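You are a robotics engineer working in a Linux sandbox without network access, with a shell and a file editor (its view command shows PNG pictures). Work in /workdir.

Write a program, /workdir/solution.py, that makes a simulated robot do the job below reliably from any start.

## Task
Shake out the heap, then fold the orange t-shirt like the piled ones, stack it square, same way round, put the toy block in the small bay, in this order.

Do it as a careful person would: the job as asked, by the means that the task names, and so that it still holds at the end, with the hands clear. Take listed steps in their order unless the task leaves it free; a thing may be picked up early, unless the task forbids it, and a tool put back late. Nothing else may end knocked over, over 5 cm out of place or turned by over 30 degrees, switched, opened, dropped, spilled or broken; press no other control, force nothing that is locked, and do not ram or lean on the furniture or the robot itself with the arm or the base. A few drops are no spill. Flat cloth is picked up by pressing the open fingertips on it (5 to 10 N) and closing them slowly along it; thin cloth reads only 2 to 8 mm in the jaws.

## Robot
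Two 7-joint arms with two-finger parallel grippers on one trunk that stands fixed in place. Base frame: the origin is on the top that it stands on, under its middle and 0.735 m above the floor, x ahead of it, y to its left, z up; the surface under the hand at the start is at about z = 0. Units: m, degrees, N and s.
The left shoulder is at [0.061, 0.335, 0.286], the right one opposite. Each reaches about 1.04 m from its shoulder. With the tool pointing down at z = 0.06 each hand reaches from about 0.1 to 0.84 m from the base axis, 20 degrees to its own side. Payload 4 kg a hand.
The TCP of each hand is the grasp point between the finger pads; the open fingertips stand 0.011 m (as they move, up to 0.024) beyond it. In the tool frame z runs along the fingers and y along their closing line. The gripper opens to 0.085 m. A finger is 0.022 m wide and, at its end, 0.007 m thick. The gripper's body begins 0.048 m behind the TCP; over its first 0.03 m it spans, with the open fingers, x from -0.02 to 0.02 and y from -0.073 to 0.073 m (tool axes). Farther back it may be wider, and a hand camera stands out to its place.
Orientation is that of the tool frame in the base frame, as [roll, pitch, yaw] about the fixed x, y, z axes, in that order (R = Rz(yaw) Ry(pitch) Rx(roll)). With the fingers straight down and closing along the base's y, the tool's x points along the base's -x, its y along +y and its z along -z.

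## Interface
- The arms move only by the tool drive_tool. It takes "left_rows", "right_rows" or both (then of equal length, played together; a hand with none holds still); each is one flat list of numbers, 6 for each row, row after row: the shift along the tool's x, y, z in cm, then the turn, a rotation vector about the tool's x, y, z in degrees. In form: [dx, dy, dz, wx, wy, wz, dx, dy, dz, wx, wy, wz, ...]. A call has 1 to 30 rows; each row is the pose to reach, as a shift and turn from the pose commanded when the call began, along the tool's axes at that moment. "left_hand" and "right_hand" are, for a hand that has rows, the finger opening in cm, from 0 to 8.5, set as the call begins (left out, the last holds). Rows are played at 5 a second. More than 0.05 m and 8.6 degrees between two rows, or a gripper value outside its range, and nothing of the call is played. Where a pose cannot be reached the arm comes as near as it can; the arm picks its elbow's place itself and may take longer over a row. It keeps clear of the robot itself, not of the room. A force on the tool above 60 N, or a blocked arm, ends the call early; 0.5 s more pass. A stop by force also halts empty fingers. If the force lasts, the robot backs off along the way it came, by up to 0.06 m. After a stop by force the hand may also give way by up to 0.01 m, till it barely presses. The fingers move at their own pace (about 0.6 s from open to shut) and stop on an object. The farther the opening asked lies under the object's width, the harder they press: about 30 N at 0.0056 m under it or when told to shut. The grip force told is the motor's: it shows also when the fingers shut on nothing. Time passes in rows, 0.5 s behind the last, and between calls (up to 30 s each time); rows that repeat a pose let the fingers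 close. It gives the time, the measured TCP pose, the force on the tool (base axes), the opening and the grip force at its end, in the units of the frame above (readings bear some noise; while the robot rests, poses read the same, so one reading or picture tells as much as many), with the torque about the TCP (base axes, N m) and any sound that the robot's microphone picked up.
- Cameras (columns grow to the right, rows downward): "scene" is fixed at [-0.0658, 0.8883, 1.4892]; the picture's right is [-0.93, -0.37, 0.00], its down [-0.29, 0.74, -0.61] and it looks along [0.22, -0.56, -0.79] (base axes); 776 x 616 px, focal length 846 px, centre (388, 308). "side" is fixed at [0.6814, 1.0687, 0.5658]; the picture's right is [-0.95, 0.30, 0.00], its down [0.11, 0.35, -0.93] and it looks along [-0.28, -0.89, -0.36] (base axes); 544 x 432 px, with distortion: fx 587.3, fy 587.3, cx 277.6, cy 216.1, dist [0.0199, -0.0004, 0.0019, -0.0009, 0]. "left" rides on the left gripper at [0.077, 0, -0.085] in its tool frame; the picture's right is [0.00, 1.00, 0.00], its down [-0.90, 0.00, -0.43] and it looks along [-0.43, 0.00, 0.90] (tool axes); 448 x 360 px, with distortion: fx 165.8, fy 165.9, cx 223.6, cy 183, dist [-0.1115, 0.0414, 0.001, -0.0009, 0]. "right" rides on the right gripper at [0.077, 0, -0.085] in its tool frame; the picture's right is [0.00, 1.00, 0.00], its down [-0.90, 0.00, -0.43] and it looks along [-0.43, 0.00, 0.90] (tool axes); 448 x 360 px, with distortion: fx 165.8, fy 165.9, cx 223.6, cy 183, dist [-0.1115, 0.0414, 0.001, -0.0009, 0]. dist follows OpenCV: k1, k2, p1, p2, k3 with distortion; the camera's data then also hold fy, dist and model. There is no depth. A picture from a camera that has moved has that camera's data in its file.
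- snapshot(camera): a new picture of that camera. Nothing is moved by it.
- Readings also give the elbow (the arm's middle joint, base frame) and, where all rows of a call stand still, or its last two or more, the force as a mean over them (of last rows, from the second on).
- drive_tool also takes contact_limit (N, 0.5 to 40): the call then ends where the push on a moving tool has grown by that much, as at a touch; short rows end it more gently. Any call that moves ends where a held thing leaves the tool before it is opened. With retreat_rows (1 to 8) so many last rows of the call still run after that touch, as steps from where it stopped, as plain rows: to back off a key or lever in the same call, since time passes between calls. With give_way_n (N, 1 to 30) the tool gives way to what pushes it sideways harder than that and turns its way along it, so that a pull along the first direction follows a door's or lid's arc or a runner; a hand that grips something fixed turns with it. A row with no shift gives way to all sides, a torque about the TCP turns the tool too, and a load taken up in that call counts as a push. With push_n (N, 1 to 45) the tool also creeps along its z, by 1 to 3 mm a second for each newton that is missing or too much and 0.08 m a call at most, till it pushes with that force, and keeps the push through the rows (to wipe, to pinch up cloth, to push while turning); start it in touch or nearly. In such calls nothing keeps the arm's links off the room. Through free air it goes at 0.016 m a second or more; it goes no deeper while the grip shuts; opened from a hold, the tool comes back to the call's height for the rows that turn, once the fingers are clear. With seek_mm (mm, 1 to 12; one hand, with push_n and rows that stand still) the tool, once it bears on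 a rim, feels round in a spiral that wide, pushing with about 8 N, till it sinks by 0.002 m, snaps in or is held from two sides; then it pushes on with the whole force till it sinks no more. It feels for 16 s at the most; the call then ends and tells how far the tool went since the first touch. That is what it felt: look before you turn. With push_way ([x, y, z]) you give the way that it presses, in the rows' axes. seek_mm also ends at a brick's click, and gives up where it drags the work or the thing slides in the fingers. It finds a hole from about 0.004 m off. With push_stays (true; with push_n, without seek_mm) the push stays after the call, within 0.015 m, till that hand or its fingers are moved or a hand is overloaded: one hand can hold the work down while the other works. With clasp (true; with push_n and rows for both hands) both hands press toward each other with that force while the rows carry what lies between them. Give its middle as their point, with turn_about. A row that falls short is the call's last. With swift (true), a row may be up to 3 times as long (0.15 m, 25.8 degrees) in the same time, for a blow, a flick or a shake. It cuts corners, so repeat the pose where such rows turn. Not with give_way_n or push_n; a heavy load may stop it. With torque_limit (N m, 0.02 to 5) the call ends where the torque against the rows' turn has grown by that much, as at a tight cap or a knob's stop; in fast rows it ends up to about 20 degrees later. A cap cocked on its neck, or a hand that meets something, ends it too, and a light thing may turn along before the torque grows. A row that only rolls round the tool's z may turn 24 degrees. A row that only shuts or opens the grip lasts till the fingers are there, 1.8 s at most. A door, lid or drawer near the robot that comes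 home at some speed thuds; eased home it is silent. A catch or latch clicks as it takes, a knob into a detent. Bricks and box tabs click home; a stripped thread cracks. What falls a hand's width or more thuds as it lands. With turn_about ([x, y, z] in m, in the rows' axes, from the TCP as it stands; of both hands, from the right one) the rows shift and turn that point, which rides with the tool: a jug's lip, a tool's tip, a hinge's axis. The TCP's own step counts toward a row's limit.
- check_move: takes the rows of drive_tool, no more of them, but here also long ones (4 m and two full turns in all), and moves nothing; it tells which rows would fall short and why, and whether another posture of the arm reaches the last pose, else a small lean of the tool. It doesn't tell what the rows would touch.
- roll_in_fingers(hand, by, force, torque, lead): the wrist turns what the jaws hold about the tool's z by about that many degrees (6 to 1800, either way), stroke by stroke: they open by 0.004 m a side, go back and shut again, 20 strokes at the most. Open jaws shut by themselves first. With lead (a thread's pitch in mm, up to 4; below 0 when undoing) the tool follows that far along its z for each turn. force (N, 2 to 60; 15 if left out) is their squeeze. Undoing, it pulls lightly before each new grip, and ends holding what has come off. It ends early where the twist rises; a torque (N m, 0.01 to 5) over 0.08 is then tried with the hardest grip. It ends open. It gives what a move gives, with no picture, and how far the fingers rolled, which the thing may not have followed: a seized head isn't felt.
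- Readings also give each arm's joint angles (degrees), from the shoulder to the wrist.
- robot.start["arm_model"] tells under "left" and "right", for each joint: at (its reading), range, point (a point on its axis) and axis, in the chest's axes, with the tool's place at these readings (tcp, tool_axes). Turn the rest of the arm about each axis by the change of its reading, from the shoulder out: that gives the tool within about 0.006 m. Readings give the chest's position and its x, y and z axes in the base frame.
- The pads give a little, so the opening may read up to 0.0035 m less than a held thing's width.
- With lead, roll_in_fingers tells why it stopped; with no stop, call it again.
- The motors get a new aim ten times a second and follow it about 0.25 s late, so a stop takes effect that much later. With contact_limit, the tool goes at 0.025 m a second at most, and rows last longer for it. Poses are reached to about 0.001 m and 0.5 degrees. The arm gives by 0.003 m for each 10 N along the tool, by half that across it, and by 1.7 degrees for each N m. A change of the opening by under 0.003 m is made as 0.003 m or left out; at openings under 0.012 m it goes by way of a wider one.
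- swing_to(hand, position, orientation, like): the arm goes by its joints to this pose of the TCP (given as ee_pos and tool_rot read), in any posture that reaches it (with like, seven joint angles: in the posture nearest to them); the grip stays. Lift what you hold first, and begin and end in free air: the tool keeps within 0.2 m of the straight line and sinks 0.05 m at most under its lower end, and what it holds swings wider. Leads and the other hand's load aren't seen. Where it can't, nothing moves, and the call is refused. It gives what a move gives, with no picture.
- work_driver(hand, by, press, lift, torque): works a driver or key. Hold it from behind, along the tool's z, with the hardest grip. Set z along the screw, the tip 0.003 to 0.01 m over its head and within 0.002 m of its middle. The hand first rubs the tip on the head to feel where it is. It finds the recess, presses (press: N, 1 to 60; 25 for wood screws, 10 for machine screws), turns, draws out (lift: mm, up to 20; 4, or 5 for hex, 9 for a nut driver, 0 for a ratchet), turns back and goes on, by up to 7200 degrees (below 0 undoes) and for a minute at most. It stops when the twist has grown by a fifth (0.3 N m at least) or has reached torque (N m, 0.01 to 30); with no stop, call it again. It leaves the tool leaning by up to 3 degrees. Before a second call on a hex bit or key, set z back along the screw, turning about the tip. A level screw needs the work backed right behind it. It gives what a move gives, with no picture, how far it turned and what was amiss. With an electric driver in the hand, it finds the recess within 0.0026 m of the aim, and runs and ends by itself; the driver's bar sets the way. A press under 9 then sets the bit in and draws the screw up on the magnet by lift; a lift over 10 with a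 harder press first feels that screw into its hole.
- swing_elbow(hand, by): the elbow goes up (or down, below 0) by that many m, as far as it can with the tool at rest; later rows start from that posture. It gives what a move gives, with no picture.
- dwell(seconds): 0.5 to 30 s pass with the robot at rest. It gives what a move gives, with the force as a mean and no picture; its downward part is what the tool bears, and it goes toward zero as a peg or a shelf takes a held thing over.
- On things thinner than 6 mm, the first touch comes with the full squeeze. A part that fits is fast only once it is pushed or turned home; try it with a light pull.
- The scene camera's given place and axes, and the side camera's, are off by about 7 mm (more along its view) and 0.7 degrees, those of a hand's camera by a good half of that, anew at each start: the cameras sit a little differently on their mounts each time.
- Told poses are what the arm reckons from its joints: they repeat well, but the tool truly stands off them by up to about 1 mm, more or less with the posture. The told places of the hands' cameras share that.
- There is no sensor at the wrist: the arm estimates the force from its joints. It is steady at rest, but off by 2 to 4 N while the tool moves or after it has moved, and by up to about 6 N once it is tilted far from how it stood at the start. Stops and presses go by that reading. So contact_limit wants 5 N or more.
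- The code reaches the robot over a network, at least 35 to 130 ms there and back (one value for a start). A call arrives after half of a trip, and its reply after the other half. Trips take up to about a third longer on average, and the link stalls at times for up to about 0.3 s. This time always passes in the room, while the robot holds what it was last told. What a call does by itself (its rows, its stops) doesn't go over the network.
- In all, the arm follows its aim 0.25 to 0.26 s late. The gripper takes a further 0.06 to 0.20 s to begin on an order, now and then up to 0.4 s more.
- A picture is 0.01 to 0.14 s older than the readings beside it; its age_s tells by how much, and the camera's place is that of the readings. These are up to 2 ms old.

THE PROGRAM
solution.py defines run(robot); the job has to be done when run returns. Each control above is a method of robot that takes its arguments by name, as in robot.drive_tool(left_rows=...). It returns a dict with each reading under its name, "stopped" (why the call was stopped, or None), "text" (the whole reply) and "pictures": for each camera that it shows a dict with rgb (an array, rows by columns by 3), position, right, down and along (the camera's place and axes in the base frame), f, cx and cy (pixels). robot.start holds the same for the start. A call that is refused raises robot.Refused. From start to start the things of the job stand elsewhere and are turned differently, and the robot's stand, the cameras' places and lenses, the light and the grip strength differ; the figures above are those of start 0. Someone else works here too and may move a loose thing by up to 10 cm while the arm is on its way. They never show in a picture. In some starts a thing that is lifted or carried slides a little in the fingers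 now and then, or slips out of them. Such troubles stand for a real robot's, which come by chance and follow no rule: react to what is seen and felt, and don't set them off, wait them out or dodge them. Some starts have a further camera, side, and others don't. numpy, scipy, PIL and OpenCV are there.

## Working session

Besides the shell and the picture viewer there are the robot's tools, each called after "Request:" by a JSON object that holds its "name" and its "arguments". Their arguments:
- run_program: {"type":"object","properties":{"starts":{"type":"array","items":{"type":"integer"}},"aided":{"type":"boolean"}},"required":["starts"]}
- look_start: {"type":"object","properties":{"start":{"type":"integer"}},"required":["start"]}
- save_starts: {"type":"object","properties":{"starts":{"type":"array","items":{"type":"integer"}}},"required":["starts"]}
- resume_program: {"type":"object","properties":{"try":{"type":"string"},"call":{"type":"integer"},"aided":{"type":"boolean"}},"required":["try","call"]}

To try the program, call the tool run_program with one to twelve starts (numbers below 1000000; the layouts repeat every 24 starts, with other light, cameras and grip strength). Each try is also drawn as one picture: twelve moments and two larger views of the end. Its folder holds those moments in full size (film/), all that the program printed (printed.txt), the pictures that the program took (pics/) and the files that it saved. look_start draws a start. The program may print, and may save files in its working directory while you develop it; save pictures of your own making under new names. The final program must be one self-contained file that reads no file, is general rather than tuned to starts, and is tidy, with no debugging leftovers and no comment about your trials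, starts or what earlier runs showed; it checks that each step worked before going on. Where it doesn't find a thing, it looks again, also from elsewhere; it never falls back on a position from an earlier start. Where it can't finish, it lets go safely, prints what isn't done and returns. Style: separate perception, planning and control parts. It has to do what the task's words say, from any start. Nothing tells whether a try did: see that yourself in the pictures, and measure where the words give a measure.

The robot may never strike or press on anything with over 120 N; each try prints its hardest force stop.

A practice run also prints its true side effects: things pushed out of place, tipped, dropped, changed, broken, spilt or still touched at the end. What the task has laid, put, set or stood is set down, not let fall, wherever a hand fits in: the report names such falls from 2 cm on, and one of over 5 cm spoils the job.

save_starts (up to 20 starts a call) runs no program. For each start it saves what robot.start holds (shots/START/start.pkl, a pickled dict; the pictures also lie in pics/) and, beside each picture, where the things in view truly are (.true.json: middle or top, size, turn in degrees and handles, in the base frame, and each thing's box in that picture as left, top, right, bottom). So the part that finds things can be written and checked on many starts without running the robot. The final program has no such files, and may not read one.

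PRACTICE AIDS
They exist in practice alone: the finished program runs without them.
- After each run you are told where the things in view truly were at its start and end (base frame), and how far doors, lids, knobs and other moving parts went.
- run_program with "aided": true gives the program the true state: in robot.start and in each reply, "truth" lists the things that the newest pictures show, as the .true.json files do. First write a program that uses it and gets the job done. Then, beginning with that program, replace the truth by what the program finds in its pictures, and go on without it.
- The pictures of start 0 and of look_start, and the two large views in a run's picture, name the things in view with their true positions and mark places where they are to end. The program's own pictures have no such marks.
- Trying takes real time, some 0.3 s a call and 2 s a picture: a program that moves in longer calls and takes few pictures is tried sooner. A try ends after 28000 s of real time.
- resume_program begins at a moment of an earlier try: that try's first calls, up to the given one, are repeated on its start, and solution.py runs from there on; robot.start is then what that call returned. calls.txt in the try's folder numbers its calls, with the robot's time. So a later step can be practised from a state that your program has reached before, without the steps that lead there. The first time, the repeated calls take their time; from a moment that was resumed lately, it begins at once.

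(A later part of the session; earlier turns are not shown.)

```bash
cd /workdir && sed -n 520,1000p solution.py
```

```text
HANDS_RIM = ((-0.22, 0.27), (-0.26, 0.28), (-0.3, 0.3), (-0.265, -0.26))


def tool_axes(poses):
    flat = poses.reshape(-1, 6)
    yaw = np.radians(flat[:, 3])
    upright = np.zeros((len(flat), 3, 3))
    upright[:, 0, 0], upright[:, 1, 0] = np.cos(yaw), np.sin(yaw)
    upright[:, 0, 1], upright[:, 1, 1], upright[:, 2, 2] = np.sin(yaw), -np.cos(yaw), -1
    lean = Rotation.from_rotvec(np.c_[flat[:, 5], -flat[:, 4], np.zeros(len(flat))], degrees=True)
    return (lean.as_matrix() @ upright).reshape(poses.shape[:-1] + (3, 3))


def fingertip(poses, axes):
    lift = 0.011 * abs(axes[..., 2, 0]) + 0.004 * abs(axes[..., 2, 1])
    return poses[..., :3] + lift[..., None] * (0, 0, 1)


def normalised(vectors):
    return vectors / np.maximum(np.linalg.norm(vectors, axis=-1, keepdims=True), 1e-9)


def elbow_up_joints(hand, tcp, axes, heading):
    """The arm's seven joint angles for a pose of its tool, with the elbow as high as it goes."""
    reach = tcp - (WRIST_TO_TIP - TCP_TO_TIP) * axes[:, 2] - SHOULDER[hand]
    span = min(np.linalg.norm(reach), UPPER_ARM + FOREARM - 1e-3)
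    slope, inner, elbow = np.degrees(np.arccos([
        normalised(reach)[2], (UPPER_ARM ** 2 + span ** 2 - FOREARM ** 2) / (2 * UPPER_ARM * span),
        (span ** 2 - UPPER_ARM ** 2 - FOREARM ** 2) / (2 * UPPER_ARM * FOREARM)]))
    forearm = Rotation.from_euler("ZY", [heading_of(reach), slope - inner + elbow], degrees=True)
    roll, pitch, spin = (forearm.inv() * Rotation.from_matrix(axes)).as_euler("ZYZ", degrees=True)
    if abs(roll) > 90:
        roll, pitch, spin = wrap(roll + 180), -pitch, spin + 180
    side, wound = SIDE[hand], heading_of(reach) - heading
    spin = wound + wrap(spin + 180 - wound)
    return np.array([-side * heading_of(reach), slope - inner, 0, elbow, side * roll, pitch, side * spin])


def gaps(balls, radii, others, other_radii):
    """The least distance between two sets of balls."""
    squares = ((balls ** 2).sum(-1)[..., :, None] + (others ** 2).sum(-1)[..., None, :]
               - 2 * balls @ np.swapaxes(others, -1, -2))
    return (np.sqrt(np.maximum(squares, 0)) - (radii[:, None] + other_radii)).min((-1, -2))


def penalty(shortfall):
    return (np.maximum(shortfall, 0) / 0.005) ** 2


class Room:
    """What the arms keep clear of: the back wall with its shelf, the side wall, the stand and loose things."""

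    def __init__(self, wall, reached):
        self.wall, self.things = wall, {}
        self.side_wall = wall.local(SHOULDER["right"])[1] - 0.09
        self.widen(reached, 0.1)

    def widen(self, points, spare):
        """The side wall is at least this far beyond things that stand in the room."""
        self.side_wall = min(self.side_wall, self.wall.local(points)[..., 1].min() - spare)

    def note(self, name, box, height):
        """Fill a thing of this height with balls."""
        counts = [max(1, round(size / 0.06)) for size in (box.length, box.width)]
        self.things[name] = [(*box.at((i + 0.5) / counts[0] * box.length - box.length / 2,
                                      (k + 0.5) / counts[1] * box.width - box.width / 2), height - 0.028, 0.035)
                             for i in range(counts[0]) for k in range(counts[1])]

    def forget(self, *names):
        self.things = {name: balls for name, balls in self.things.items() if name not in names}

    def posture(self, hand, poses):
        """The balls that fill the arm in these poses, elbow up, and how hard each pose is to take."""
        axes = tool_axes(poses)
        grip = fingertip(poses, axes)[..., None, :] + HAND_BALLS[:, :3] @ np.swapaxes(axes, -1, -2)
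        shoulder, wrist = SHOULDER[hand], grip[..., -1, :]
        span = np.linalg.norm(wrist - shoulder, axis=-1)
        toward = normalised(wrist - shoulder)
        held = np.clip(span, 0.243, UPPER_ARM + FOREARM - 1e-3)[..., None]
        along = (UPPER_ARM ** 2 - FOREARM ** 2 + held ** 2) / (2 * held)
        across = normalised(np.cross((0, 0, 1), toward))
        elbow = shoulder + along * toward + np.sqrt(UPPER_ARM ** 2 - along ** 2) * np.cross(toward, across)
        links = [wrist + (elbow - wrist) * t for t in (0.25, 0.5, 0.75, 1)]
        links += [elbow + (shoulder - elbow) * t for t in (0.2, 0.4, 0.6, 0.8)]
        balls = np.concatenate([grip, np.stack(links, -2)], -2).astype(np.float32)

        forearm = normalised(wrist - elbow)
        bend = np.degrees(np.arccos(np.clip((forearm * axes[..., 2]).sum(-1), -1, 1)))
        hinge = np.cross(forearm, axes[..., 2])
        forward = (hinge * across).sum(-1)
        hinge = hinge * np.sign(forward)[..., None] + 0.1 * across
        roll = np.degrees(np.arctan2(abs((hinge * axes[..., 0]).sum(-1)), -(hinge * axes[..., 1]).sum(-1)))
        bearing = np.degrees(np.arctan2(toward[..., 1], toward[..., 0]))
        wound = abs(poses[..., 3] - bearing)
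        overhead = ((elbow - shoulder) * np.cross(across, (0, 0, 1))).sum(-1)
        strain = (penalty(span - 0.712) + penalty(0.275 - span) + penalty((bend - 108) / 500)
                  + penalty((roll - 160) / 2000) + penalty((wound - 170) / 2000)
                  + penalty((0.05 - overhead) / 15) + penalty((15 - bend) / 1000) + penalty((0.05 - forward) / 12))

        ahead, left = np.moveaxis(self.wall.local(balls), -1, 0)
        sway = abs(across[..., :2] @ self.wall.axes[0]) * np.maximum(1, (wound - 155) / 12)
        ahead, height = ahead + sway[..., None] * SWAY, balls[..., 2]
        shelf = np.hypot(np.maximum(-SHELF_DEPTH - ahead, 0), np.maximum(SHELF_UNDERSIDE - height, 0))
        strain += 2 * penalty((0.015 + RADII - shelf).max(-1)) + penalty((ahead + RADII + 0.035).max(-1))
        strain += 2 * penalty((self.side_wall + RADII - left).max(-1))
        strain += penalty((0.015 + RADII - height)[..., 2:].max(-1))
        count = len(HAND_BALLS)
        strain += penalty((POLE_RADIUS + RADII - np.linalg.norm(balls[..., :2], axis=-1))[..., count:].max(-1))
        fixed = np.vstack([STAND_BALLS, *self.things.values()]).astype(np.float32)
        return balls, strain + penalty(0.012 - gaps(balls[..., :count, :], RADII[:count], fixed[:, :3], fixed[:, 3]))


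def cheapest_chain(costs, leans):
    """One lean for each way, so that their costs and the changes between them add up to the least."""
    total, back = costs[0], []
    for before, after, cost in zip(leans, leans[1:], costs[1:]):
        change = (before ** 2).sum(1)[:, None] + (after ** 2).sum(1) - 2 * before @ after.T
        steps = total[:, None] + change / 22 ** 2 + np.maximum(change - 28 ** 2, 0) / 10
        back.append(steps.argmin(0))
        total = steps.min(0) + cost
    chain = [total.argmin()]
    for choice in reversed(back):
        chain.append(choice[chain[-1]])
    return np.array(chain[::-1]), total.min()


def choose_leans(room, ways, start=None):
    """Poses for both hands' lists of ways, with their cost and the worst strain on the way."""
    poses, balls, strain, wish = {}, {}, {}, {}
    for hand in HANDS:
        wanted = np.array([(*way.place, way.z, way.heading, *way.lean) for way in ways[hand]])
        poses[hand] = np.repeat(wanted[:, None], len(LEANS), 1)
        poses[hand][..., 4:] += LEANS @ np.array([Frame((0, 0), way.heading).axes for way in ways[hand]])
        balls[hand], strain[hand] = room.posture(hand, poses[hand])
        wish[hand] = (LEANS ** 2).sum(1) / 35 ** 2 + np.array([way.firm for way in ways[hand]]) @ (LEANS.T / 10) ** 2
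        if start:
            wish[hand][0] += ((poses[hand][0, :, 4:] - start[hand][4:]) ** 2).sum(1) / 22 ** 2
    every, results = np.arange(len(ways["left"])), []
    for first, second in (HANDS, HANDS[::-1]):
        chain = {first: cheapest_chain(strain[first] + wish[first], poses[first][..., 4:])[0]}
        own = {}
        for hand, other in ((second, first), (first, second), (second, first)):
            near = penalty(0.02 - gaps(balls[hand], BERTH, balls[other][every, chain[other]][:, None], BERTH))
            chain[hand], total = cheapest_chain(strain[hand] + wish[hand] + near, poses[hand][..., 4:])
            meeting = near[every, chain[hand]]
            own[hand] = total - meeting.sum()
        worst = (meeting + sum(strain[hand][every, chain[hand]] for hand in HANDS)).max()
        results.append((sum(own.values()) + meeting.sum(), worst,
                        {hand: poses[hand][every, chain[hand]] for hand in HANDS}))
        if meeting.sum() == 0:
            break
    return min(results, key=lambda result: result[0])


def subdivided(beats, start):
    """The beats, cut so short that the arms are clear between them if they are clear at each."""
    last = {hand: Way(pose[:2], pose[2], pose[3], pose[4:]) for hand, pose in start.items()}
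    for beat in beats:
        ways, hands = {**last, **beat.ways}, tuple(beat.ways)
        ends = {hand: [np.r_[way.place, way.z, way.heading, way.lean] for way in (last[hand], ways[hand])]
                for hand in HANDS}
        length = max(max(np.linalg.norm((b - a)[:3]) / 0.09, abs(b - a)[3] / 40) for a, b in ends.values())
        count = 1 if beat.pace == SWIFT else max(1, math.ceil(length))
        firm = {hand: min(last[hand].firm, ways[hand].firm) for hand in HANDS}
        for k in range(1, count):
            between = {hand: a + (b - a) * k / count for hand, (a, b) in ends.items()}
            yield Beat({hand: Way(p[:2], p[2], p[3], p[4:], firm[hand]) for hand, p in between.items()},
                       beat.grip if k == 1 else None, beat.pace, hands)
        yield Beat(ways, beat.grip if count == 1 else None, beat.pace, hands)
        last = ways


def plan_motions(room, choices, start, equals):
    """Of several lists of beats, those that are clear, the best first, with a pose in the place of each way.

    The choices come in groups of so many equals, and each group is a makeshift for the one before it.
    """
    results = []
    for rank, beats in enumerate(choices):
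        beats = list(subdivided(beats, start))
        cost, worst, poses = choose_leans(room, {hand: [beat.ways[hand] for beat in beats] for hand in HANDS}, start)
        motion = [beat._replace(ways={hand: poses[hand][k] for hand in HANDS}) for k, beat in enumerate(beats)]
        results.append((cost + 2 * (rank % equals) + 25 * (rank // equals) ** 2, worst, motion))
    results.sort(key=lambda result: result[0])
    return [motion for _, worst, motion in results if worst < min(results[0][1] + 15, MOST_STRAIN)]


def both(make, grip=None, pace=0.045):
    """A beat whose ways differ only by the side, +1 for the left hand and -1 for the right."""
    return Beat({hand: make(SIDE[hand]) for hand in HANDS}, grip, pace)


def at_height(ways, z):
    return Beat({hand: way._replace(z=z) for hand, way in ways.items()})


def pinch(ways, opening, hover=0.07):
    """Come down on the cloth with open fingers and shut them."""
    def above(rise):
        return {hand: way._replace(z=way.z + rise, firm=LEVEL if rise < 0.02 else (0, 0)) for hand, way in ways.items()}
    return [Beat(above(hover), opening), Beat(above(0.025)), Beat(above(0.007)), Beat(above(0)), Beat(above(0), 0)]


def overview(middle, heading):
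    """Both cameras over a place, each on its own side."""
    return [[both(lambda s: Way(frame.at(0, s * 0.115), height, frame.heading + 90 * s, -8 * s * frame.axes[1]), 0.02)]
            for height in (0.33, 0.28) for frame in (Frame(middle, heading), Frame(middle, 0.4 * heading))]


def camera_over(hand, place, heading, height):
    """One camera straight above a place, with its hand to one side or the other."""
    return [[Beat({hand: Way(place - 0.077 * unit(turn), height, turn, firm=(3, 0))}, 0.02)]
            for turn in (heading + 90 * SIDE[hand], heading - 90 * SIDE[hand])]


def either_way_round(left, right):
    """Headings for both hands, and the same grips with one hand or the other turned half round."""
    return [dict(zip(HANDS, pair)) for pair in ((left, right), (left - 180, right), (left, right + 180))]


def shake_out(corners, laid):
    """Take the heap by its sleeves, stretch and shake it, and draw it out on the table, chest down."""
    across = heading_of(corners["left"] - corners["right"]) + 2
    outward = unit(across - 47)

    def beats(flips):
        ways = {hand: Way(Frame(corners[hand], across).at(hold.ahead, hold.left), PRESS,
                          across + hold.turn + flips[hand], hold.lean * unit(across + hold.turn))
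                for hand, hold in SLEEVE_HOLDS.items()}
        beside = {hand: way._replace(place=way.place + 0.03 * SIDE[hand] * outward) for hand, way in ways.items()}
        turns = {hand: hold.hanging + flips[hand] for hand, hold in SLEEVE_HOLDS.items()}
        return [at_height(beside, 0.14), at_height(beside, 0.065), *pinch(ways, 0.038, hover=0.045),
                at_height(ways, 0.05), *hang_and_lay(laid, turns)]
    return [beats(flips) for flips in either_way_round(0, 0)[:2]]


def shake_again(sleeves, laid, tray):
    """Take a shirt that lies badly by its cuffs, or farther in where the tray is near, and shake and lay it anew."""
    grips, half, heading = {}, HANG_WIDTH / 2, sleeves.frame.heading
    for hand in HANDS:
        cuff = Frame(sleeves.tips[hand], heading)
        inset = min((0, 0.015, 0.03, 0.045),
                    key=lambda inset: tray.contains(cuff.at(0.008, -SIDE[hand] * inset), 0.025))
        grips[hand] = cuff.at(0.008, -SIDE[hand] * (0.014 + inset))
        half -= inset / 2

    def beats(turns):
        ways = {hand: Way(grips[hand], PRESS, heading + turns[hand]) for hand in HANDS}
        return pinch(ways, 0.05) + [at_height(ways, 0.05)] + hang_and_lay(laid, turns, half)
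    return [beats(turns) for turns in either_way_round(90, -90)]


def hang_and_lay(laid, turns, taut=HANG_WIDTH / 2):
    """Lift the shirt taut between the hands, shake it, swing its hem out and draw it back onto the table."""
    frame = Frame(laid.at(-0.125, 0.03), laid.heading + 4)

    def held(ahead, z, lean, half=taut, grip=None, pace=0.045):
        return Beat({hand: Way(frame.at(ahead, SIDE[hand] * half), z, frame.heading + turns[hand], lean * frame.axes[0])
                     for hand in HANDS}, grip, pace)
    shake = [(-0.03, 0.43), (-0.1, 0.35), (-0.03, 0.43), (-0.08, 0.36), (0.0, 0.35),
             (0.06, 0.335), (0.11, 0.32), (0.14, 0.305), (0.14, 0.305)]
    return ([held(0.0, 0.18, 15, half=0.17), held(-0.07, 0.38, 15)]
            + [held(ahead, z, 20, pace=SWIFT) for ahead, z in shake]
            + [held(-0.12, 0.036, 5), held(-0.16, 0.011, 0), held(-0.16, 0.012, 0, grip=0.04), held(-0.16, 0.013, 0),
               held(-0.16, 0.010, 0, half=taut + 0.04), held(-0.16, 0.07, 0, half=taut + 0.04)])


def arc(start, end, z_start, z_end, rise, count=6):
    """Places and heights on a half ellipse."""
    turns = np.linspace(0, math.pi, count + 1)[1:]
    return [(start + (end - start) * (1 - math.cos(turn)) / 2,
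             z_start + (z_end - z_start) * turn / math.pi + rise * math.sin(turn)) for turn in turns]


def turn_over(grips, ends, headings, land, rise, stroke, depths=None, end_lean=15, opening=0.035, end_headings=None):
    """Pinch an edge at the grips, swing it over to the ends, and stroke it flat while letting go."""
    onward = normalised(sum(ends[hand] - grips[hand] for hand in grips))
    depths = depths or dict.fromkeys(grips, PRESS)
    beats = pinch({hand: Way(grips[hand], depths[hand], headings[hand]) for hand in grips}, opening)
    paths = {hand: arc(grips[hand], ends[hand], depths[hand] + 0.006, land, rise[hand]) for hand in grips}
    turns = {hand: np.linspace(headings[hand], (end_headings or headings)[hand], 6) for hand in grips}
    for k, lean in enumerate(np.linspace(5, -end_lean, 6)):
        beats.append(Beat({hand: Way(*paths[hand][k], turns[hand][k], lean * onward) for hand in grips}))
    for k, (length, lift) in enumerate(stroke):
        beats.append(Beat({hand: Way(ends[hand] + length * onward, land + lift, turns[hand][-1], -end_lean * onward,
                                     (0, 0.5 if lift < 0.02 else 0)) for hand in grips},
                          0.02 if k == 0 else None, 0.03))
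    return beats


def crosswise(heading, ease):
    """Headings with which the fingers close along a heading, with the hand that turns farthest eased by so much."""
    eased = "left" if heading > 0 else "right"
    return {hand: heading + SIDE[hand] * (90 - ease * (hand == eased)) for hand in HANDS}


def open_collar(shirt, seams):
    """Turn back the shoulders, which lie folded over onto the shirt's back, and draw the shirt smooth."""
    grips = {hand: seams[hand] - SEAM_INSET[hand] * shirt.axes[0] for hand in HANDS}
    ends = {hand: shirt.at(SEAM_INSET[hand] - SHOULDER_LINE - DRAWN, SHOULDER_GRIP * SIDE[hand]) for hand in HANDS}
    rise = {hand: 0.3 * np.linalg.norm(ends[hand] - grips[hand]) for hand in HANDS}
    return [turn_over(grips, ends, headings, 0.005, rise, LONG_STROKE, SEAM_HEIGHT, end_lean=10, opening=0.028)
            for headings in either_way_round(shirt.heading + 90, shirt.heading - 90)]


def close_collar(sleeves):
    """Fold the shoulders over onto the back, so that they hang on that side when the cuffs are lifted."""
    places = {hand: (sleeves.end(-1, SHOULDER_GRIP * SIDE[hand]), SHOULDER_GRIP * SIDE[hand]) for hand in HANDS}
    grips = {hand: sleeves.frame.at(ahead + 0.009, left) for hand, (ahead, left) in places.items()}
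    ends = {hand: sleeves.frame.at(0.08, left) for hand, (_, left) in places.items()}
    return [turn_over(grips, ends, headings, 0.01, dict.fromkeys(HANDS, 0.06), LONG_STROKE)
            for headings in either_way_round(sleeves.frame.heading + 90, sleeves.frame.heading - 90)]


def in_turns(beats, first, second, aside):
    """The same turning over, but the second hand waits with its cloth lifted till the first is done and aside."""
    together, rest = beats[:7], beats[7:]
    return (together + [beat._replace(ways={first: beat.ways[first]}) for beat in rest] + [Beat({first: aside})]
            + [beat._replace(ways={second: beat.ways[second]}) for beat in rest])


def fold_side(shirt, sign, waist, hem, cuff):
    """Fold one side with its sleeve over the back. Either hand may take the hem; where the arms would meet
    they take turns, and a cuff that lies too near something is taken farther in."""
    middle = waist - sign * BODY_WIDTH / 2
    start, end = (shirt.at(ahead, middle + sign * kept) for ahead, kept in zip((0, -0.33), CREASES[sign]))
    crease = Frame(start, heading_of(start - end))

    def beats(inset, taking_turns, hands, turn):
        def by_hand(pair):
            return dict(zip(hands, pair))
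        corners = crease.local([shirt.at(*hem), shirt.at(cuff[0], cuff[1] - sign * inset)])
        grips = [crease.at(ahead, left - sign * 0.004) for ahead, left in corners]
        ends = [crease.at(ahead, sign * min(SIDE_SLACK - sign * left, sign * left)) for ahead, left in corners]
        plan = turn_over(by_hand(grips), by_hand(ends), by_hand((shirt.heading, shirt.heading + turn)),
                         0.009, by_hand(0.62 * abs(corners[:, 1])), SIDE_STROKE, end_lean=20)
        aside = Way(shirt.at(-0.25, 0.35 * SIDE[hands[0]]), 0.2, shirt.heading)
        return in_turns(plan, *hands, aside) if taking_turns else plan
    return [beats(*manner, hands, turn) for manner in ((0, False), (0, True), (0.045, False))
            for hands in (HANDS, HANDS[::-1]) for turn in (0, -25, 25)]


def tuck_in(room, shirt, sign, corner):
    """Fold back, with either hand, a single corner that still sticks out."""
    ahead, overhang = corner[0], sign * corner[1] - FOLD_WIDTH / 2
    grip, end = (shirt.at(ahead, sign * (FOLD_WIDTH / 2 + reach)) for reach in (overhang - 0.004, 0.01 - overhang))
    return [beats for hand in HANDS for beats in with_other_aside(room, hand, [turn_over(
        {hand: grip}, {hand: end}, {hand: shirt.heading}, 0.012, {hand: 0.62 * overhang}, SIDE_STROKE)])]


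def fold_in_half(strip, hem):
    """Bring the hem of the strip over onto its shoulders."""
    crease = np.mean([ahead for ahead, _ in hem.values()]) - 0.011 - HEM_TRAVEL / 2
    grips = {hand: strip.at(ahead - 0.011, left) for hand, (ahead, left) in hem.items()}
    ends = {hand: strip.at(2 * crease - ahead + 0.011, left) for hand, (ahead, left) in hem.items()}
    return [turn_over(grips, ends, crosswise(strip.heading, first), 0.016, dict.fromkeys(HANDS, 0.14), LONG_STROKE,
                      end_lean=10, opening=0.04, end_headings=crosswise(strip.heading, last))
            for first, last in ((0, 0), (0, 20), (20, 20), (20, 40))]


def stack(packet, corners, pile, base):
    """Take the folded shirt by the corners of its fold, carry it hanging and draw it out on the pile.

    Taken by its front end it is turned over on the way; taken by its back end it stays as it is.
    """
    fold = np.mean([ahead for ahead, _ in corners.values()])
    hang, land, onward = packet.length - 0.005, PILE_TOP + STACK_UP, -np.sign(fold)
    start = {hand: (packet.at(ahead + 0.008 * onward, left), onward * packet.axes[0], 0)
             for hand, (ahead, left) in corners.items()}
    goal = {hand: (pile.at(onward * (ahead - fold) + STACK_AHEAD, left + STACK_LEFT), pile.axes[0],
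                   wrap(pile.heading - packet.heading)) for hand, (ahead, left) in corners.items()}

    def beats(headings):
        def held(places, ahead, z, lean, grip=None, pace=0.04, firm=(0, 0)):
            return Beat({hand: Way(place + ahead * along, z, headings[hand] + turn, lean * along, firm)
                         for hand, (place, along, turn) in places.items()}, grip, pace)
        plan = pinch(held(start, 0, base + 0.003, 12).ways, 0.04)
        plan += [held(start, 0.01, base + 0.04, 8), held(start, 0.25 * hang, base + 0.55 * hang, 5),
                 held(start, 0.5 * hang, base + hang, 0), held(start, 0.5 * hang, PILE_TOP + hang + 0.04, 0),
                 held(goal, hang + 0.02, PILE_TOP + hang + 0.04, -10),
                 held(goal, hang + 0.03, PILE_TOP + hang - 0.01, -10)]
        plan += [held(goal, ahead * hang, land + up * hang, STACK_LEAN * (1 - up), None, 0.03, (0, 0.5 * (up < 0.2)))
                 for ahead, up in ((0.9, 0.8), (0.6, 0.62), (0.35, 0.38), (0.14, 0.16), (0.04, 0.04))]
        return plan + [held(goal, 0.012 - length, land + lift, STACK_LEAN, 0.025 if k == 0 else None, 0.03,
                            (0, 1 if lift < 0.02 else 0)) for k, (length, lift) in enumerate(STACK_STROKE)]
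    return [beats(crosswise(packet.heading, ease)) for ease in (0, 20, 40)]


def bearing(hand, place):
    return heading_of(place - SHOULDER[hand][:2])


def short_of(place, heading, lean, distance):
    """The place and height that lie this far back along a leaning hand."""
    return place - distance * math.sin(math.radians(lean)) * unit(heading), distance * math.cos(math.radians(lean))


def block_hold(room, hand, places):
    """The cost, lean and headings of the easiest hold on the block that suits its start and its goal."""
    holds = []
    for lean in (0, -12, 12, -24, 24, -36, 36):
        cost, headings = (lean / 20) ** 2, []
        for place, approach in zip(places, (BLOCK_HOVER, 0)):
            turns = wrap(place.heading - bearing(hand, place.origin) + np.arange(0, 360, 90))
            poses = np.array([[(*point, BLOCK_GRIP + z, heading, *lean * unit(heading)) for point, z in (
                (place.origin, 0), (place.origin, 0.06), short_of(place.origin, heading, lean, approach))]
                for heading in turns + bearing(hand, place.origin)])
            costs = room.posture(hand, poses)[1].sum(1) + (turns / 120) ** 2
            cost += costs.min()
            headings.append(poses[costs.argmin(), 0, 3])
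        holds.append((cost, lean, headings))
    return min(holds)


def move_block(hand, block, route, floor, lean, headings):
    """Stand over the block, pick it up, carry it low along a route and set it down on a floor at its end."""
    def held(place, z, heading, grip=None, pace=0.04, firm=RIGID):
        return Beat({hand: Way(place, BLOCK_GRIP + z, heading, lean * unit(heading), firm)}, grip, pace)
    first, last = headings
    return ([held(*short_of(block.origin, first, lean, BLOCK_HOVER), first, 0.075),
             held(*short_of(block.origin, first, lean, 0.05), first),
             held(block.origin, 0, first, pace=FEEL), held(block.origin, 0, first, 0), held(block.origin, 0.025, first),
             held(block.origin, 0.04, first, firm=(0, 0))]
            + [held(place, 0.04, last, firm=(0, 0)) for place in route]
            + [held(route[-1], 0.035, last), held(route[-1], floor - 0.002, last, pace=FEEL),
               held(route[-1], floor, last, 0.054), held(route[-1], floor + 0.001, last), held(route[-1], 0.07, last)])


def with_other_aside(room, hand, choices):
    """The same motions of one hand, after the other has gone to wait somewhere in front of its own shoulder."""
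    other = HANDS[hand == "left"]
    shoulder = room.wall.local(SHOULDER[other])[1]
    outside, inside = max(shoulder + 0.2 * SIDE[other], room.side_wall + 0.08), shoulder - 0.17 * SIDE[other]
    places = [room.wall.at(ahead, across) for across in (outside, inside) for ahead in (-0.42, -0.3)]
    places = sorted(places, key=lambda place: place[0] < SHOULDER[other][0] + 0.05)[:2]
    return [[Beat({other: Way(place, 0.26, room.wall.heading)})] + beats for place in places for beats in choices]


def key_cost(room, choices):
    """The cost of the easiest of these motions, judged by a few of its beats."""
    costs = []
    for beats in choices:
        keys = [beat for k, beat in enumerate(beats[:0:-1]) if beat.grip is not None or k % 2 == 0][::-1]
        costs.append(choose_leans(room, {hand: [beat.ways[hand] for beat in keys] for hand in HANDS})[0])
    return min(costs)


def choose_work_place(room, clearance):
    """Where to lay the shirt: on bare table, and where the two arms get through every fold with ease."""
    rim = np.array([(ahead, s * left) for s in (1, -1) for ahead, left in SHIRT_RIM] + list(HANDS_RIM))
    inside = np.array([(ahead, left) for ahead in np.arange(-0.42, 0, 0.04) for left in np.arange(-0.24, 0.25, 0.04)
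                       if abs(left) < np.interp(-ahead, *(np.array(SHIRT_RIM[2:-1]) * (-1, 1)).T)])

    def crowding(laid):
        outer, inner = (clearance[TABLE_GRID.index(laid.origin + points @ laid.axes)] for points in (rim, inside))
        overlaps = (outer == 0).sum() + (inner < 0.008).sum()
        return (np.maximum(0.04 - outer, 0) ** 2).sum() / 0.006 ** 2 + 100 * overlaps

    def effort(laid):
        shirt = Frame(laid.at(-DRAWN), laid.heading)
        strip = Box(shirt.at(-0.2), shirt.heading, 0.4, FOLD_WIDTH)
        packet = Box(shirt.at(-0.3), shirt.heading, 0.2, FOLD_WIDTH)
        seams = {hand: laid.at(-0.195, 0.02 + SHOULDER_GRIP * SIDE[hand]) for hand in HANDS}
        hanging = either_way_round(*(SLEEVE_HOLDS[hand].hanging for hand in HANDS))[:2]
        steps = [[hang_and_lay(laid, turns) for turns in hanging],
                 open_collar(laid, seams),
                 fold_in_half(strip, {hand: (0.2, 0.064 * SIDE[hand]) for hand in HANDS}),
                 [beats[:8] for beats in stack(packet, {hand: (0.1, 0.06 * SIDE[hand]) for hand in HANDS}, packet, 0)]]
        for sign in (1, -1):
            waist = sign * BODY_WIDTH / 2
            steps.append(fold_side(shirt, sign, waist, (-0.022, waist), (-0.315, sign * 0.245))[:6:3])
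        return crowding(laid) + sum(key_cost(room, choices) for choices in steps)

    def shirt_at(place):
        return Frame(Frame(place[:2], place[2]).at(0.21), place[2])
    places = np.array(list(itertools.product(np.arange(0.28, 0.57, 0.02), np.arange(-0.2, 0.45, 0.02),
                                             range(-30, 61, 6))))
    crowded = np.array([crowding(shirt_at(place)) for place in places])
    tried = []
    for k in np.argsort(crowded + np.abs(places - (0.44, 0, 20)) @ (10, 3, 0.02)):
        if len(tried) == 45:
```

```bash
cd /workdir && sed -n 1000,1462p solution.py
```

```text
        if len(tried) == 45:
            break
        if all(np.linalg.norm((places[k] - place) / (0.05, 0.06, 14)) > 1 for _, place in tried):
            tried.append((effort(shirt_at(places[k])), places[k]))
    cost, place = min(tried, key=lambda item: item[0])
    for step in np.vstack([np.diag((0.02, 0.025, 6)), -np.diag((0.02, 0.025, 6))] * 2):
        cost, place = min((cost, place), (effort(shirt_at(place + step)), place + step), key=lambda item: item[0])
    return shirt_at(place)


# ----------------------------------------------------------------- control

def distance(places, axes, place, axis):
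    """How far poses lie from one pose, with ten degrees counting as 12 mm."""
    turns = Rotation.from_matrix(axis.T @ axes).magnitude()
    return np.hypot(np.linalg.norm(places - place, axis=1), 0.07 * turns)


class Arms:
    """Plays planned motions on the robot and keeps its latest readings."""

    ROWS_A_CALL, SPARE_CALLS = 10, 8
    FIRM_HOLD, THICKEST_CLOTH, DRIFT = 0.00175, 0.014, 0.05

    def __init__(self, robot):
        self.robot, self.reading = robot, robot.start
        self.pose, self.aim, self.holding = {}, {}, ()
        for hand in HANDS:
            heading = bearing(hand, self.measured(hand)[0][:2]) - SIDE[hand] * self.joints(hand)[6]
            self.pose[hand] = np.array([0, 0, 0, heading, 0, 0])
        self.adopt_measured()
        views = {hand: View(robot.start["pictures"][hand], self.opening(hand)) for hand in HANDS}
        self.offsets = {hand: mount_offset(views[hand], *self.measured(hand)) for hand in HANDS}

    def measured(self, hand):
        return (np.array(self.reading[hand + "_ee_pos"], float),
                Rotation.from_euler("xyz", self.reading[hand + "_tool_rot"], degrees=True).as_matrix())

    def joints(self, hand):
        return self.reading[hand + "_joint angles"]

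    def opening(self, hand):
        return self.reading[hand + "_grip_width"]

    def view(self, camera, reply=None):
        picture = (reply or self.robot.snapshot(camera=camera))["pictures"][camera]
        return View(picture, self.opening(camera), self.offsets[camera]) if camera in HANDS else View(picture)

    def adopt_measured(self, hands=HANDS):
        """Go on from where the hands really are."""
        for hand in hands:
            tcp, axes = self.aim[hand] = self.measured(hand)
            lean = normalised(axes[:2, 2]) * math.degrees(math.acos(min(1, -axes[2, 2])))
            pose = np.r_[tcp + TCP_TO_TIP * axes[:, 2], self.pose[hand][3], lean]
            turn = tool_axes(pose).T @ axes
            pose[3] -= heading_of(turn[:2, 0])
            pose[2] -= fingertip(pose, axes)[2] - pose[2]
            self.pose[hand] = pose

    def raise_elbows(self, untangle=False):
        """The plans count on the elbows being up; on their own they drift sideways, and a wrist may flip over."""
        for hand in HANDS:
            tcp, axes = self.aim[hand]
            usual = np.clip(elbow_up_joints(hand, tcp, axes, self.pose[hand][3]), -172, 172)
            drift = Frame(SHOULDER[hand], -SIDE[hand] * usual[0]).local(self.reading[hand + "_elbow"])[1]
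            tangled = abs(usual - self.joints(hand)).max() > 70
            if (untangle and tangled) or (abs(drift) > self.DRIFT and not tangled and self.pose[hand][2] > 0.035):
                angles = Rotation.from_matrix(axes).as_euler("xyz", degrees=True)
                with contextlib.suppress(self.robot.Refused):
                    self.reading = self.robot.swing_to(hand=hand, position=tcp.tolist(), orientation=angles.tolist(),
                                                       like=usual.tolist())
            elif abs(drift) > 2 * self.DRIFT and self.pose[hand][2] > 0.035:
                with contextlib.suppress(self.robot.Refused):
                    self.reading = self.robot.swing_elbow(hand=hand, by=0.2)
                    self.aim[hand] = self.measured(hand)

    def encode(self, rows):
        """Pairs of poses as the robot's rows, and as each tool's places and axes."""
        arguments, aims = {}, {}
        for hand in HANDS:
            poses = np.array([row[hand] for row in rows])
            axes = tool_axes(poses)
            tcp = fingertip(poses, axes) - TCP_TO_TIP * axes[:, :, 2]
            origin, frame = self.aim[hand]
            turns = Rotation.from_matrix(frame.T @ axes).as_rotvec(degrees=True)
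            arguments[hand + "_rows"] = np.c_[100 * (tcp - origin) @ frame, turns].round(4).ravel().tolist()
            aims[hand] = tcp, axes
        return arguments, aims

    def can_follow(self, motion):
        """Whether the robot, by its own reckoning, gets through a motion from where it stands."""
        keys = np.unique(np.linspace(0, len(motion) - 1, 30).round().astype(int))
        with contextlib.suppress(self.robot.Refused):
            return "short by" not in self.robot.check_move(**self.encode([motion[k].ways for k in keys])[0])["text"]
        return False

    def drive(self, rows, **options):
        """Pass these pairs of poses in one call. Returns how many lie behind: an arm may balk on the way."""
        arguments, aims = self.encode(rows)
        self.reading = self.robot.drive_tool(**arguments, **options)
        misses = np.max([distance(*aims[hand], *self.measured(hand)) for hand in HANDS], axis=0)
        stopped, astray = self.reading["stopped"], misses[-1] > 0.016
        balked = not stopped and (astray or "short by" in self.reading["text"])
        last = misses.argmin() if balked else len(rows) - 1
        for hand in HANDS:
            self.pose[hand], self.aim[hand] = rows[last][hand], (aims[hand][0][last], aims[hand][1][last])
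        if stopped or balked:
            self.adopt_measured()
        if (stopped and (astray or "contact_limit" not in options)) or misses[last] > 0.045:
            raise Setback(stopped or "a hand fell short of its path")
        return last + 1

    def rows(self, motion):
        """The beats, cut into rows that are short enough for the robot."""
        rows, last = [], self.pose
        for beat in motion:
            turn = 24 if beat.pace == SWIFT else 8
            changes = {hand: beat.ways[hand] - last[hand] for hand in HANDS}
            count = max(max(np.linalg.norm(change[:3]) / beat.pace, np.linalg.norm(change[3:]) * 1.15 / turn)
                        for change in changes.values())
            count = max(1, math.ceil(count - 1e-6))
            rows += [beat._replace(ways={hand: last[hand] + changes[hand] * (k + 1) / count for hand in HANDS})
                     for k in range(count)]
            last = beat.ways
        return rows

    def follow(self, motion, flying, elbows_up, **options):
        """Go through beats of one manner in several calls, watching the elbows and what the hands hold."""
        most = 14 if "swift" in options else self.ROWS_A_CALL
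        for _ in range(len(self.rows(motion)) // most + self.SPARE_CALLS):
            if elbows_up and not flying:
                self.raise_elbows()
            rows = self.rows(motion)
            count = math.ceil(len(rows) / math.ceil(len(rows) / most))
            motion = rows[self.drive([row.ways for row in rows[:count]], **options):]
            flying = "swift" in options
            if self.empty(self.holding):
                raise Setback("what was held has slipped out of the fingers")
            if self.reading["stopped"] or not motion:
                return
        raise Setback("an arm cannot follow its path")

    def set_grip(self, hands, opening, sink=0.0):
        row = {hand: self.pose[hand] - (0, 0, sink * (hand in hands), 0, 0, 0) for hand in HANDS}
        self.drive([row], **{hand + "_hand": 100 * opening for hand in hands})

    def empty(self, hands):
        return [hand for hand in hands if self.opening(hand) < 0.0005]

    def loose(self, hands):
        return [hand for hand in hands
                if self.opening(hand) < self.FIRM_HOLD or self.reading[hand + "_gripper_force"] < 1.5]

    def shut(self, hands, opening):
        """Shut the fingers; those that get too little for a firm hold try again a little lower."""
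        self.set_grip(hands, 0)
        for _ in range(3):
            missed = self.loose(hands)
            if missed and opening < 0.06:
                self.set_grip(missed, opening, sink=-0.008)
                self.set_grip(missed, opening, sink=0.0095)
                self.set_grip(missed, 0)
        if self.loose(hands):
            raise Setback("the fingers got no firm hold")
        if opening < 0.06 and max(map(self.opening, hands)) > self.THICKEST_CLOTH:
            raise Setback("the fingers have caught something other than cloth")
        self.holding = hands

    def play(self, motion, elbows_up=True):
        """Go through the beats in runs of the same grip and manner, watching what the hands hold."""
        def manner(beat):
            return {"swift": True} if beat.pace == SWIFT else {"contact_limit": 8} if beat.pace == FEEL else {}
        runs, opening, flying, floor = [], 0, False, {}
        for beat in motion:
            if runs and beat.grip is None and runs[-1][0].grip != 0 and manner(beat) == manner(runs[-1][0]):
                runs[-1].append(beat)
            else:
                runs.append([beat])
        for run in runs:
            options, hands = manner(run[0]), run[0].hands
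            if run[0].grip == 0:
                self.shut(hands, opening)
                continue
            if run[0].grip:
                opening, self.holding = run[0].grip, [hand for hand in self.holding if hand not in hands]
                options.update({hand + "_hand": 100 * opening for hand in hands})
            for beat, (hand, height) in itertools.product(run, floor.items()):
                beat.ways[hand][2] = max(beat.ways[hand][2], height)
            self.follow(run, flying, elbows_up, **options)
            flying = "swift" in options
            floor = {hand: self.pose[hand][2] for hand in hands if self.reading["stopped"]}

    def let_go(self):
        """Set down whatever is still held, open the fingers and lift the hands clear."""
        def shift(heights, **beat):
            poses = {hand: np.r_[pose[:2], heights.get(hand, pose[2]), pose[3:]] for hand, pose in self.pose.items()}
            with contextlib.suppress(Setback, self.robot.Refused):
                self.play([Beat(poses, **beat)])
        held, self.holding = [hand for hand in self.holding if not self.empty([hand])], ()
        if held:
            shift({hand: min(self.pose[hand][2], 0.1) for hand in held})
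            shift({hand: min(self.pose[hand][2], BLOCK_GRIP) for hand in held}, pace=FEEL)
        shift({}, grip=max(0.03, *(min(self.opening(hand) + 0.015, 0.08) for hand in HANDS)))
        shift({hand: max(self.pose[hand][2], 0.12) for hand in HANDS})

# --------------------------------------------------------------------- job

class Job:
    """The steps in their order. Each has a check by eye and is repeated while the check fails."""

    def __init__(self, robot):
        self.arms, self.troubles = Arms(robot), (Setback, robot.Refused)
        self.cameras = list(robot.start["pictures"])
        self.first_views = [self.arms.view(camera, robot.start) for camera in self.cameras]
        self.room = self.views = self.laid = self.place = self.sleeves = self.shirt = self.folded = None
        self.pile = self.tray = self.block = None
        self.on_pile = self.in_bay = False

    def steps(self):
        return [("finding the things", self.is_surveyed, self.survey, 3),
                ("shaking out the shirt", self.is_spread, self.spread, 12),
                ("folding its sides", self.is_narrow, self.fold_side, 5),
                ("folding it in half", self.is_halved, self.fold_in_half, 3),
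                ("stacking it", self.is_stacked, self.stack, 3),
                ("putting the block in the small bay", self.is_tidy, self.put_block_away, 9)]

    def persist(self, check, act, tries):
        """Returns why the step is not done, or None."""
        reason = None
        for tries_left in range(tries, -1, -1):
            try:
                if check():
                    return None
                if tries_left:
                    reason = "it does not look right"
                    act()
            except self.troubles as trouble:
                reason, self.views = str(trouble), None
                self.arms.let_go()
        return reason

    def plan(self, choices, equals):
        motions = plan_motions(self.room, choices, self.arms.pose, equals)
        if not motions:
            raise Setback("the arms have no clear way")
        self.views = None
        return motions

    def move(self, choices):
        self.arms.play(self.plan(choices, len(choices))[0])

    def fold(self, choices, equals=1):
        """Play the first choice that the arms get through in one flow, without stops to raise the elbows."""
        motions = self.plan(choices, equals)
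        smooth = next(filter(self.arms.can_follow, motions), None)
        self.arms.play(smooth or motions[0], elbows_up=smooth is None)

    def look(self, frame):
        """Both hands' views from above a place; they stay good until something is moved."""
        if self.views is None:
            self.move(overview(frame.origin, frame.heading))
            self.arms.raise_elbows(untangle=True)
            self.views = {hand: self.arms.view(hand) for hand in HANDS}
        return self.views

    def look_closely(self, hand, frame, height, alone=False):
        choices = camera_over(hand, frame.origin, frame.heading, height)
        self.move(with_other_aside(self.room, hand, choices) if alone else choices)
        self.arms.raise_elbows(untangle=True)
        return self.arms.view(hand)

    def search(self, name, find, views=()):
        """Find a thing in these views, or else in new ones from other places over the table."""
        thing = find(views)
        for place in LOOKOUTS:
            if thing is None:
                with contextlib.suppress(Setback):
                    self.move(overview(np.array(place), self.room.wall.heading))
                thing = find([self.arms.view(camera) for camera in self.cameras])
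        return found(thing, name)

    def search_block(self, views=()):
        return self.search("block", lambda views: find_block(views, self.room.wall, self.tray), views)

    def over_shirt(self, views, heading):
        """The place from which to look down on the shirt, no nearer to the wall than the shelf allows."""
        ahead, left = self.room.wall.local(self.search("shirt", lambda views: spot(views, ORANGE, TABLE_GREY), views))
        return Frame(self.room.wall.at(min(ahead, -0.3), left), heading)

    def see_shirt(self, height):
        place = self.over_shirt(self.look(self.place).values(), self.place.heading)
        if np.linalg.norm(place.origin - self.place.origin) > 0.1:
            self.place, self.views = place, None
        return cloth_outline(self.look(self.place).values(), self.place.origin, height)

    def see_pile(self, views=()):
        place = None if self.pile is None else self.pile.origin
        for _ in range(3):
            if place is None:
                place = self.search("pile", lambda views: spot(views, TEAL, TRAY_WOOD), views)
            self.room.widen(place, 0.16)
            view = self.look_closely("right", Frame(place, self.room.wall.heading), 0.3)
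            pile, place, views = find_pile(view), None, [view]
            if pile:
                self.pile, self.tray = pile, find_tray(view, pile)
                self.room.widen(self.tray.corners(), 0.045)
                return view
        raise Setback("the pile is not in sight")

    def is_surveyed(self):
        return self.laid is not None

    def survey(self):
        """Look the table over. Until the back wall has been seen, the arms take it to stand close ahead of them."""
        self.arms.raise_elbows(untangle=True)
        views, right_hand = self.first_views, self.arms.pose["right"][:2]
        self.room = Room(find_back_wall(views) or Frame(right_hand + (0.33, 0), 0), right_hand)
        self.place = self.over_shirt(views, self.room.wall.heading)
        views = views + list(self.look(self.place).values())
        cloth = found(find_cloth(self.views.values(), TABLE_GRID, 0.005), "heap")
        self.room = Room(self.search("back wall", find_back_wall, views), right_hand)
        self.block = self.search_block(views)
        views.append(self.see_pile(views))
        self.room.note("block", self.block, BLOCK_SIZE)
        self.room.note("tray", self.tray, TRAY_RIM)
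        self.room.note("pile", self.pile, PILE_TOP)
        clearance = free_room([view for view in views if view.on_hand], cloth, [self.tray, self.block, *STAND_FEET])
        self.laid = choose_work_place(self.room, clearance)

    def is_spread(self):
        outline, self.shirt = self.see_shirt(0.004), None
        self.sleeves = Sleeves(outline, self.laid.heading)
        with contextlib.suppress(Setback):
            self.shirt = Spread(outline, self.laid.heading)
        if not (self.shirt and self.sleeves.apart and self.shirt.is_even(self.sleeves, 0.37)):
            return False
        self.place = Frame(self.shirt.frame.at(-0.21), self.shirt.frame.heading)
        return True

    def spread(self):
        """Do the next thing that the shirt needs to come to lie flat, by how it lies now."""
        if self.sleeves.apart and self.sleeves.shoulders_out:
            self.fold(close_collar(self.sleeves), 3)
            self.sleeves, self.shirt = Sleeves(self.see_shirt(0.004), self.laid.heading), None
        seams = self.shirt and self.shirt.is_even(self.sleeves, 0.24) and find_seams(self.views, self.shirt.top)
        near, self.place = self.place.origin, Frame(self.laid.at(-0.19), self.laid.heading)
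        if not self.sleeves.apart:
            self.move(shake_out(find_sleeves(self.views, near, self.room.wall.heading), self.laid))
        elif seams and plan_motions(self.room, open_collar(self.shirt.frame, seams), self.arms.pose, 3):
            self.fold(open_collar(self.shirt.frame, seams), 3)
        else:
            self.move(shake_again(self.sleeves, self.laid, self.tray))

    def loose_sides(self):
        """The sides on which a hem corner or a cuff still sticks out, each with those corners."""
        sides = [(sign, [corner for corner in (self.shirt.hem_corner(sign), self.shirt.cuff(sign))
                         if sign * corner[1] > FOLD_WIDTH / 2 + 0.032]) for sign in (1, -1)]
        return [(sign, corners) for sign, corners in sides if corners]

    def is_narrow(self):
        self.shirt = Shape(self.see_shirt(0.006), self.shirt.frame)
        return not self.loose_sides()

    def fold_side(self):
        sides = self.loose_sides()
        sign, corners = max(sides, key=lambda side: len(side[1]))
        if len(corners) == 1:
            self.fold(tuck_in(self.room, self.shirt.frame, sign, *corners), 4)
            return
        waist = max(sign * self.shirt.side(sign, -0.1), BODY_WIDTH / 2 - 0.02)
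        if len(sides) == 1:
            remaining = np.mean([self.shirt.side(1, ahead) - self.shirt.side(-1, ahead) for ahead in (-0.1, -0.17)])
            waist -= np.clip(remaining - HALF_DONE_WIDTH, -0.008, 0.012)
        self.fold(fold_side(self.shirt.frame, sign, sign * waist, *corners), 6)

    def see_folded(self, outline, heading):
        self.folded = Shape(outline, fitted_box(outline, heading))
        return self.folded.frame

    def end_corners(self, sign, inset):
        """Where to pinch the front (+1) or back (-1) end of the folded shirt, near its two sides."""
        ahead = sign * (self.folded.frame.length / 2 - 0.035)
        sides = {hand: self.folded.side(SIDE[hand], ahead) - SIDE[hand] * inset for hand in HANDS}
        return {hand: (self.folded.end(sign, left), left) for hand, left in sides.items()}

    def is_halved(self):
        return self.see_folded(self.see_shirt(0.012), self.place.heading).length < 0.26

    def fold_in_half(self):
        strip = self.folded.frame
        self.place = Frame(strip.at(-0.02), strip.heading)
        self.fold(fold_in_half(strip, self.end_corners(1, 0.02)), 2)

    def is_stacked(self):
        if not self.on_pile:
            return False
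        view = self.look_closely("right", self.pile, 0.3, alone=True)
        self.tray = find_tray(view, self.pile)
        packet = self.see_folded(cloth_outline([view], self.pile.origin, PILE_TOP + 0.012), self.pile.heading)
        return (np.linalg.norm(packet.origin - self.pile.origin) < 0.022
                and abs(wrap(packet.heading - self.pile.heading)) < 10)

    def stack(self):
        if not (self.folded.frame.length < 0.26 if self.on_pile else self.is_halved()):
            raise Setback("the folded shirt has come undone")
        if not self.on_pile:
            self.see_pile()
        self.room.forget("pile")
        corners = self.end_corners(-1 if self.on_pile else 1, 0.024)
        self.fold(stack(self.folded.frame, corners, self.pile, PILE_TOP * self.on_pile))
        self.on_pile = True
        self.room.note("pile", self.pile, PILE_TOP + 0.025)

    def bay(self):
        return Frame(self.tray.at(self.tray.length / 2 - BAY_INSET), self.tray.heading)

    def is_tidy(self):
        if self.in_bay:
            self.in_bay = block_is_in(self.look_closely("right", self.bay(), 0.2, alone=True), self.bay())
        return self.in_bay

    def block_stays(self, view, leeway):
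        """Whether the block is where it was thought to be; either way it is then known anew."""
        before, self.block = self.block, self.search_block([view])
        return np.linalg.norm(self.block.origin - before.origin) < leeway

    def put_block_away(self):
        self.room.forget("block", "tray")
        bay = self.bay()
        cost, hand = min((block_hold(self.room, hand, [self.block, bay])[0], hand) for hand in HANDS)
        side = np.sign(bay.local(self.block.origin)[1])
        target, route, floor = bay, [bay.at(0, 0.19 * side), bay.origin], BAY_FLOOR
        if cost > 12 and np.linalg.norm(self.block.origin - self.place.origin) > 0.1:
            target, route, floor = self.place, [self.place.origin], 0.0
            hand = min(HANDS, key=lambda hand: block_hold(self.room, hand, [self.block, target])[0])
        above = Frame(self.block.origin, bearing(hand, self.block.origin))
        if not self.block_stays(self.look_closely(hand, above, 0.14, alone=True), 0.04):
            return
        for _ in range(2):
            beats = move_block(hand, self.block, route, floor, *block_hold(self.room, hand, [self.block, target])[1:])
            self.move(with_other_aside(self.room, hand, [beats[:1]]))
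            if self.block_stays(self.arms.view(hand), 0.012):
                self.in_bay = target is bay
                self.move(with_other_aside(self.room, hand, [beats]))
                self.block = target
                return


def found(thing, name):
    if thing is None:
        raise Setback(f"the {name} is not in sight")
    return thing


def run(robot):
    job = Job(robot)
    steps = job.steps()
    for number, (name, check, act, tries) in enumerate(steps):
        reason = job.persist(check, act, tries)
        if reason:
            print(f"Stopped at {name}: {reason}. Not done:", "; ".join(step[0] for step in steps[number:]))
            return
    print("The shirt is folded and stacked, and the block is in the small bay.")
```

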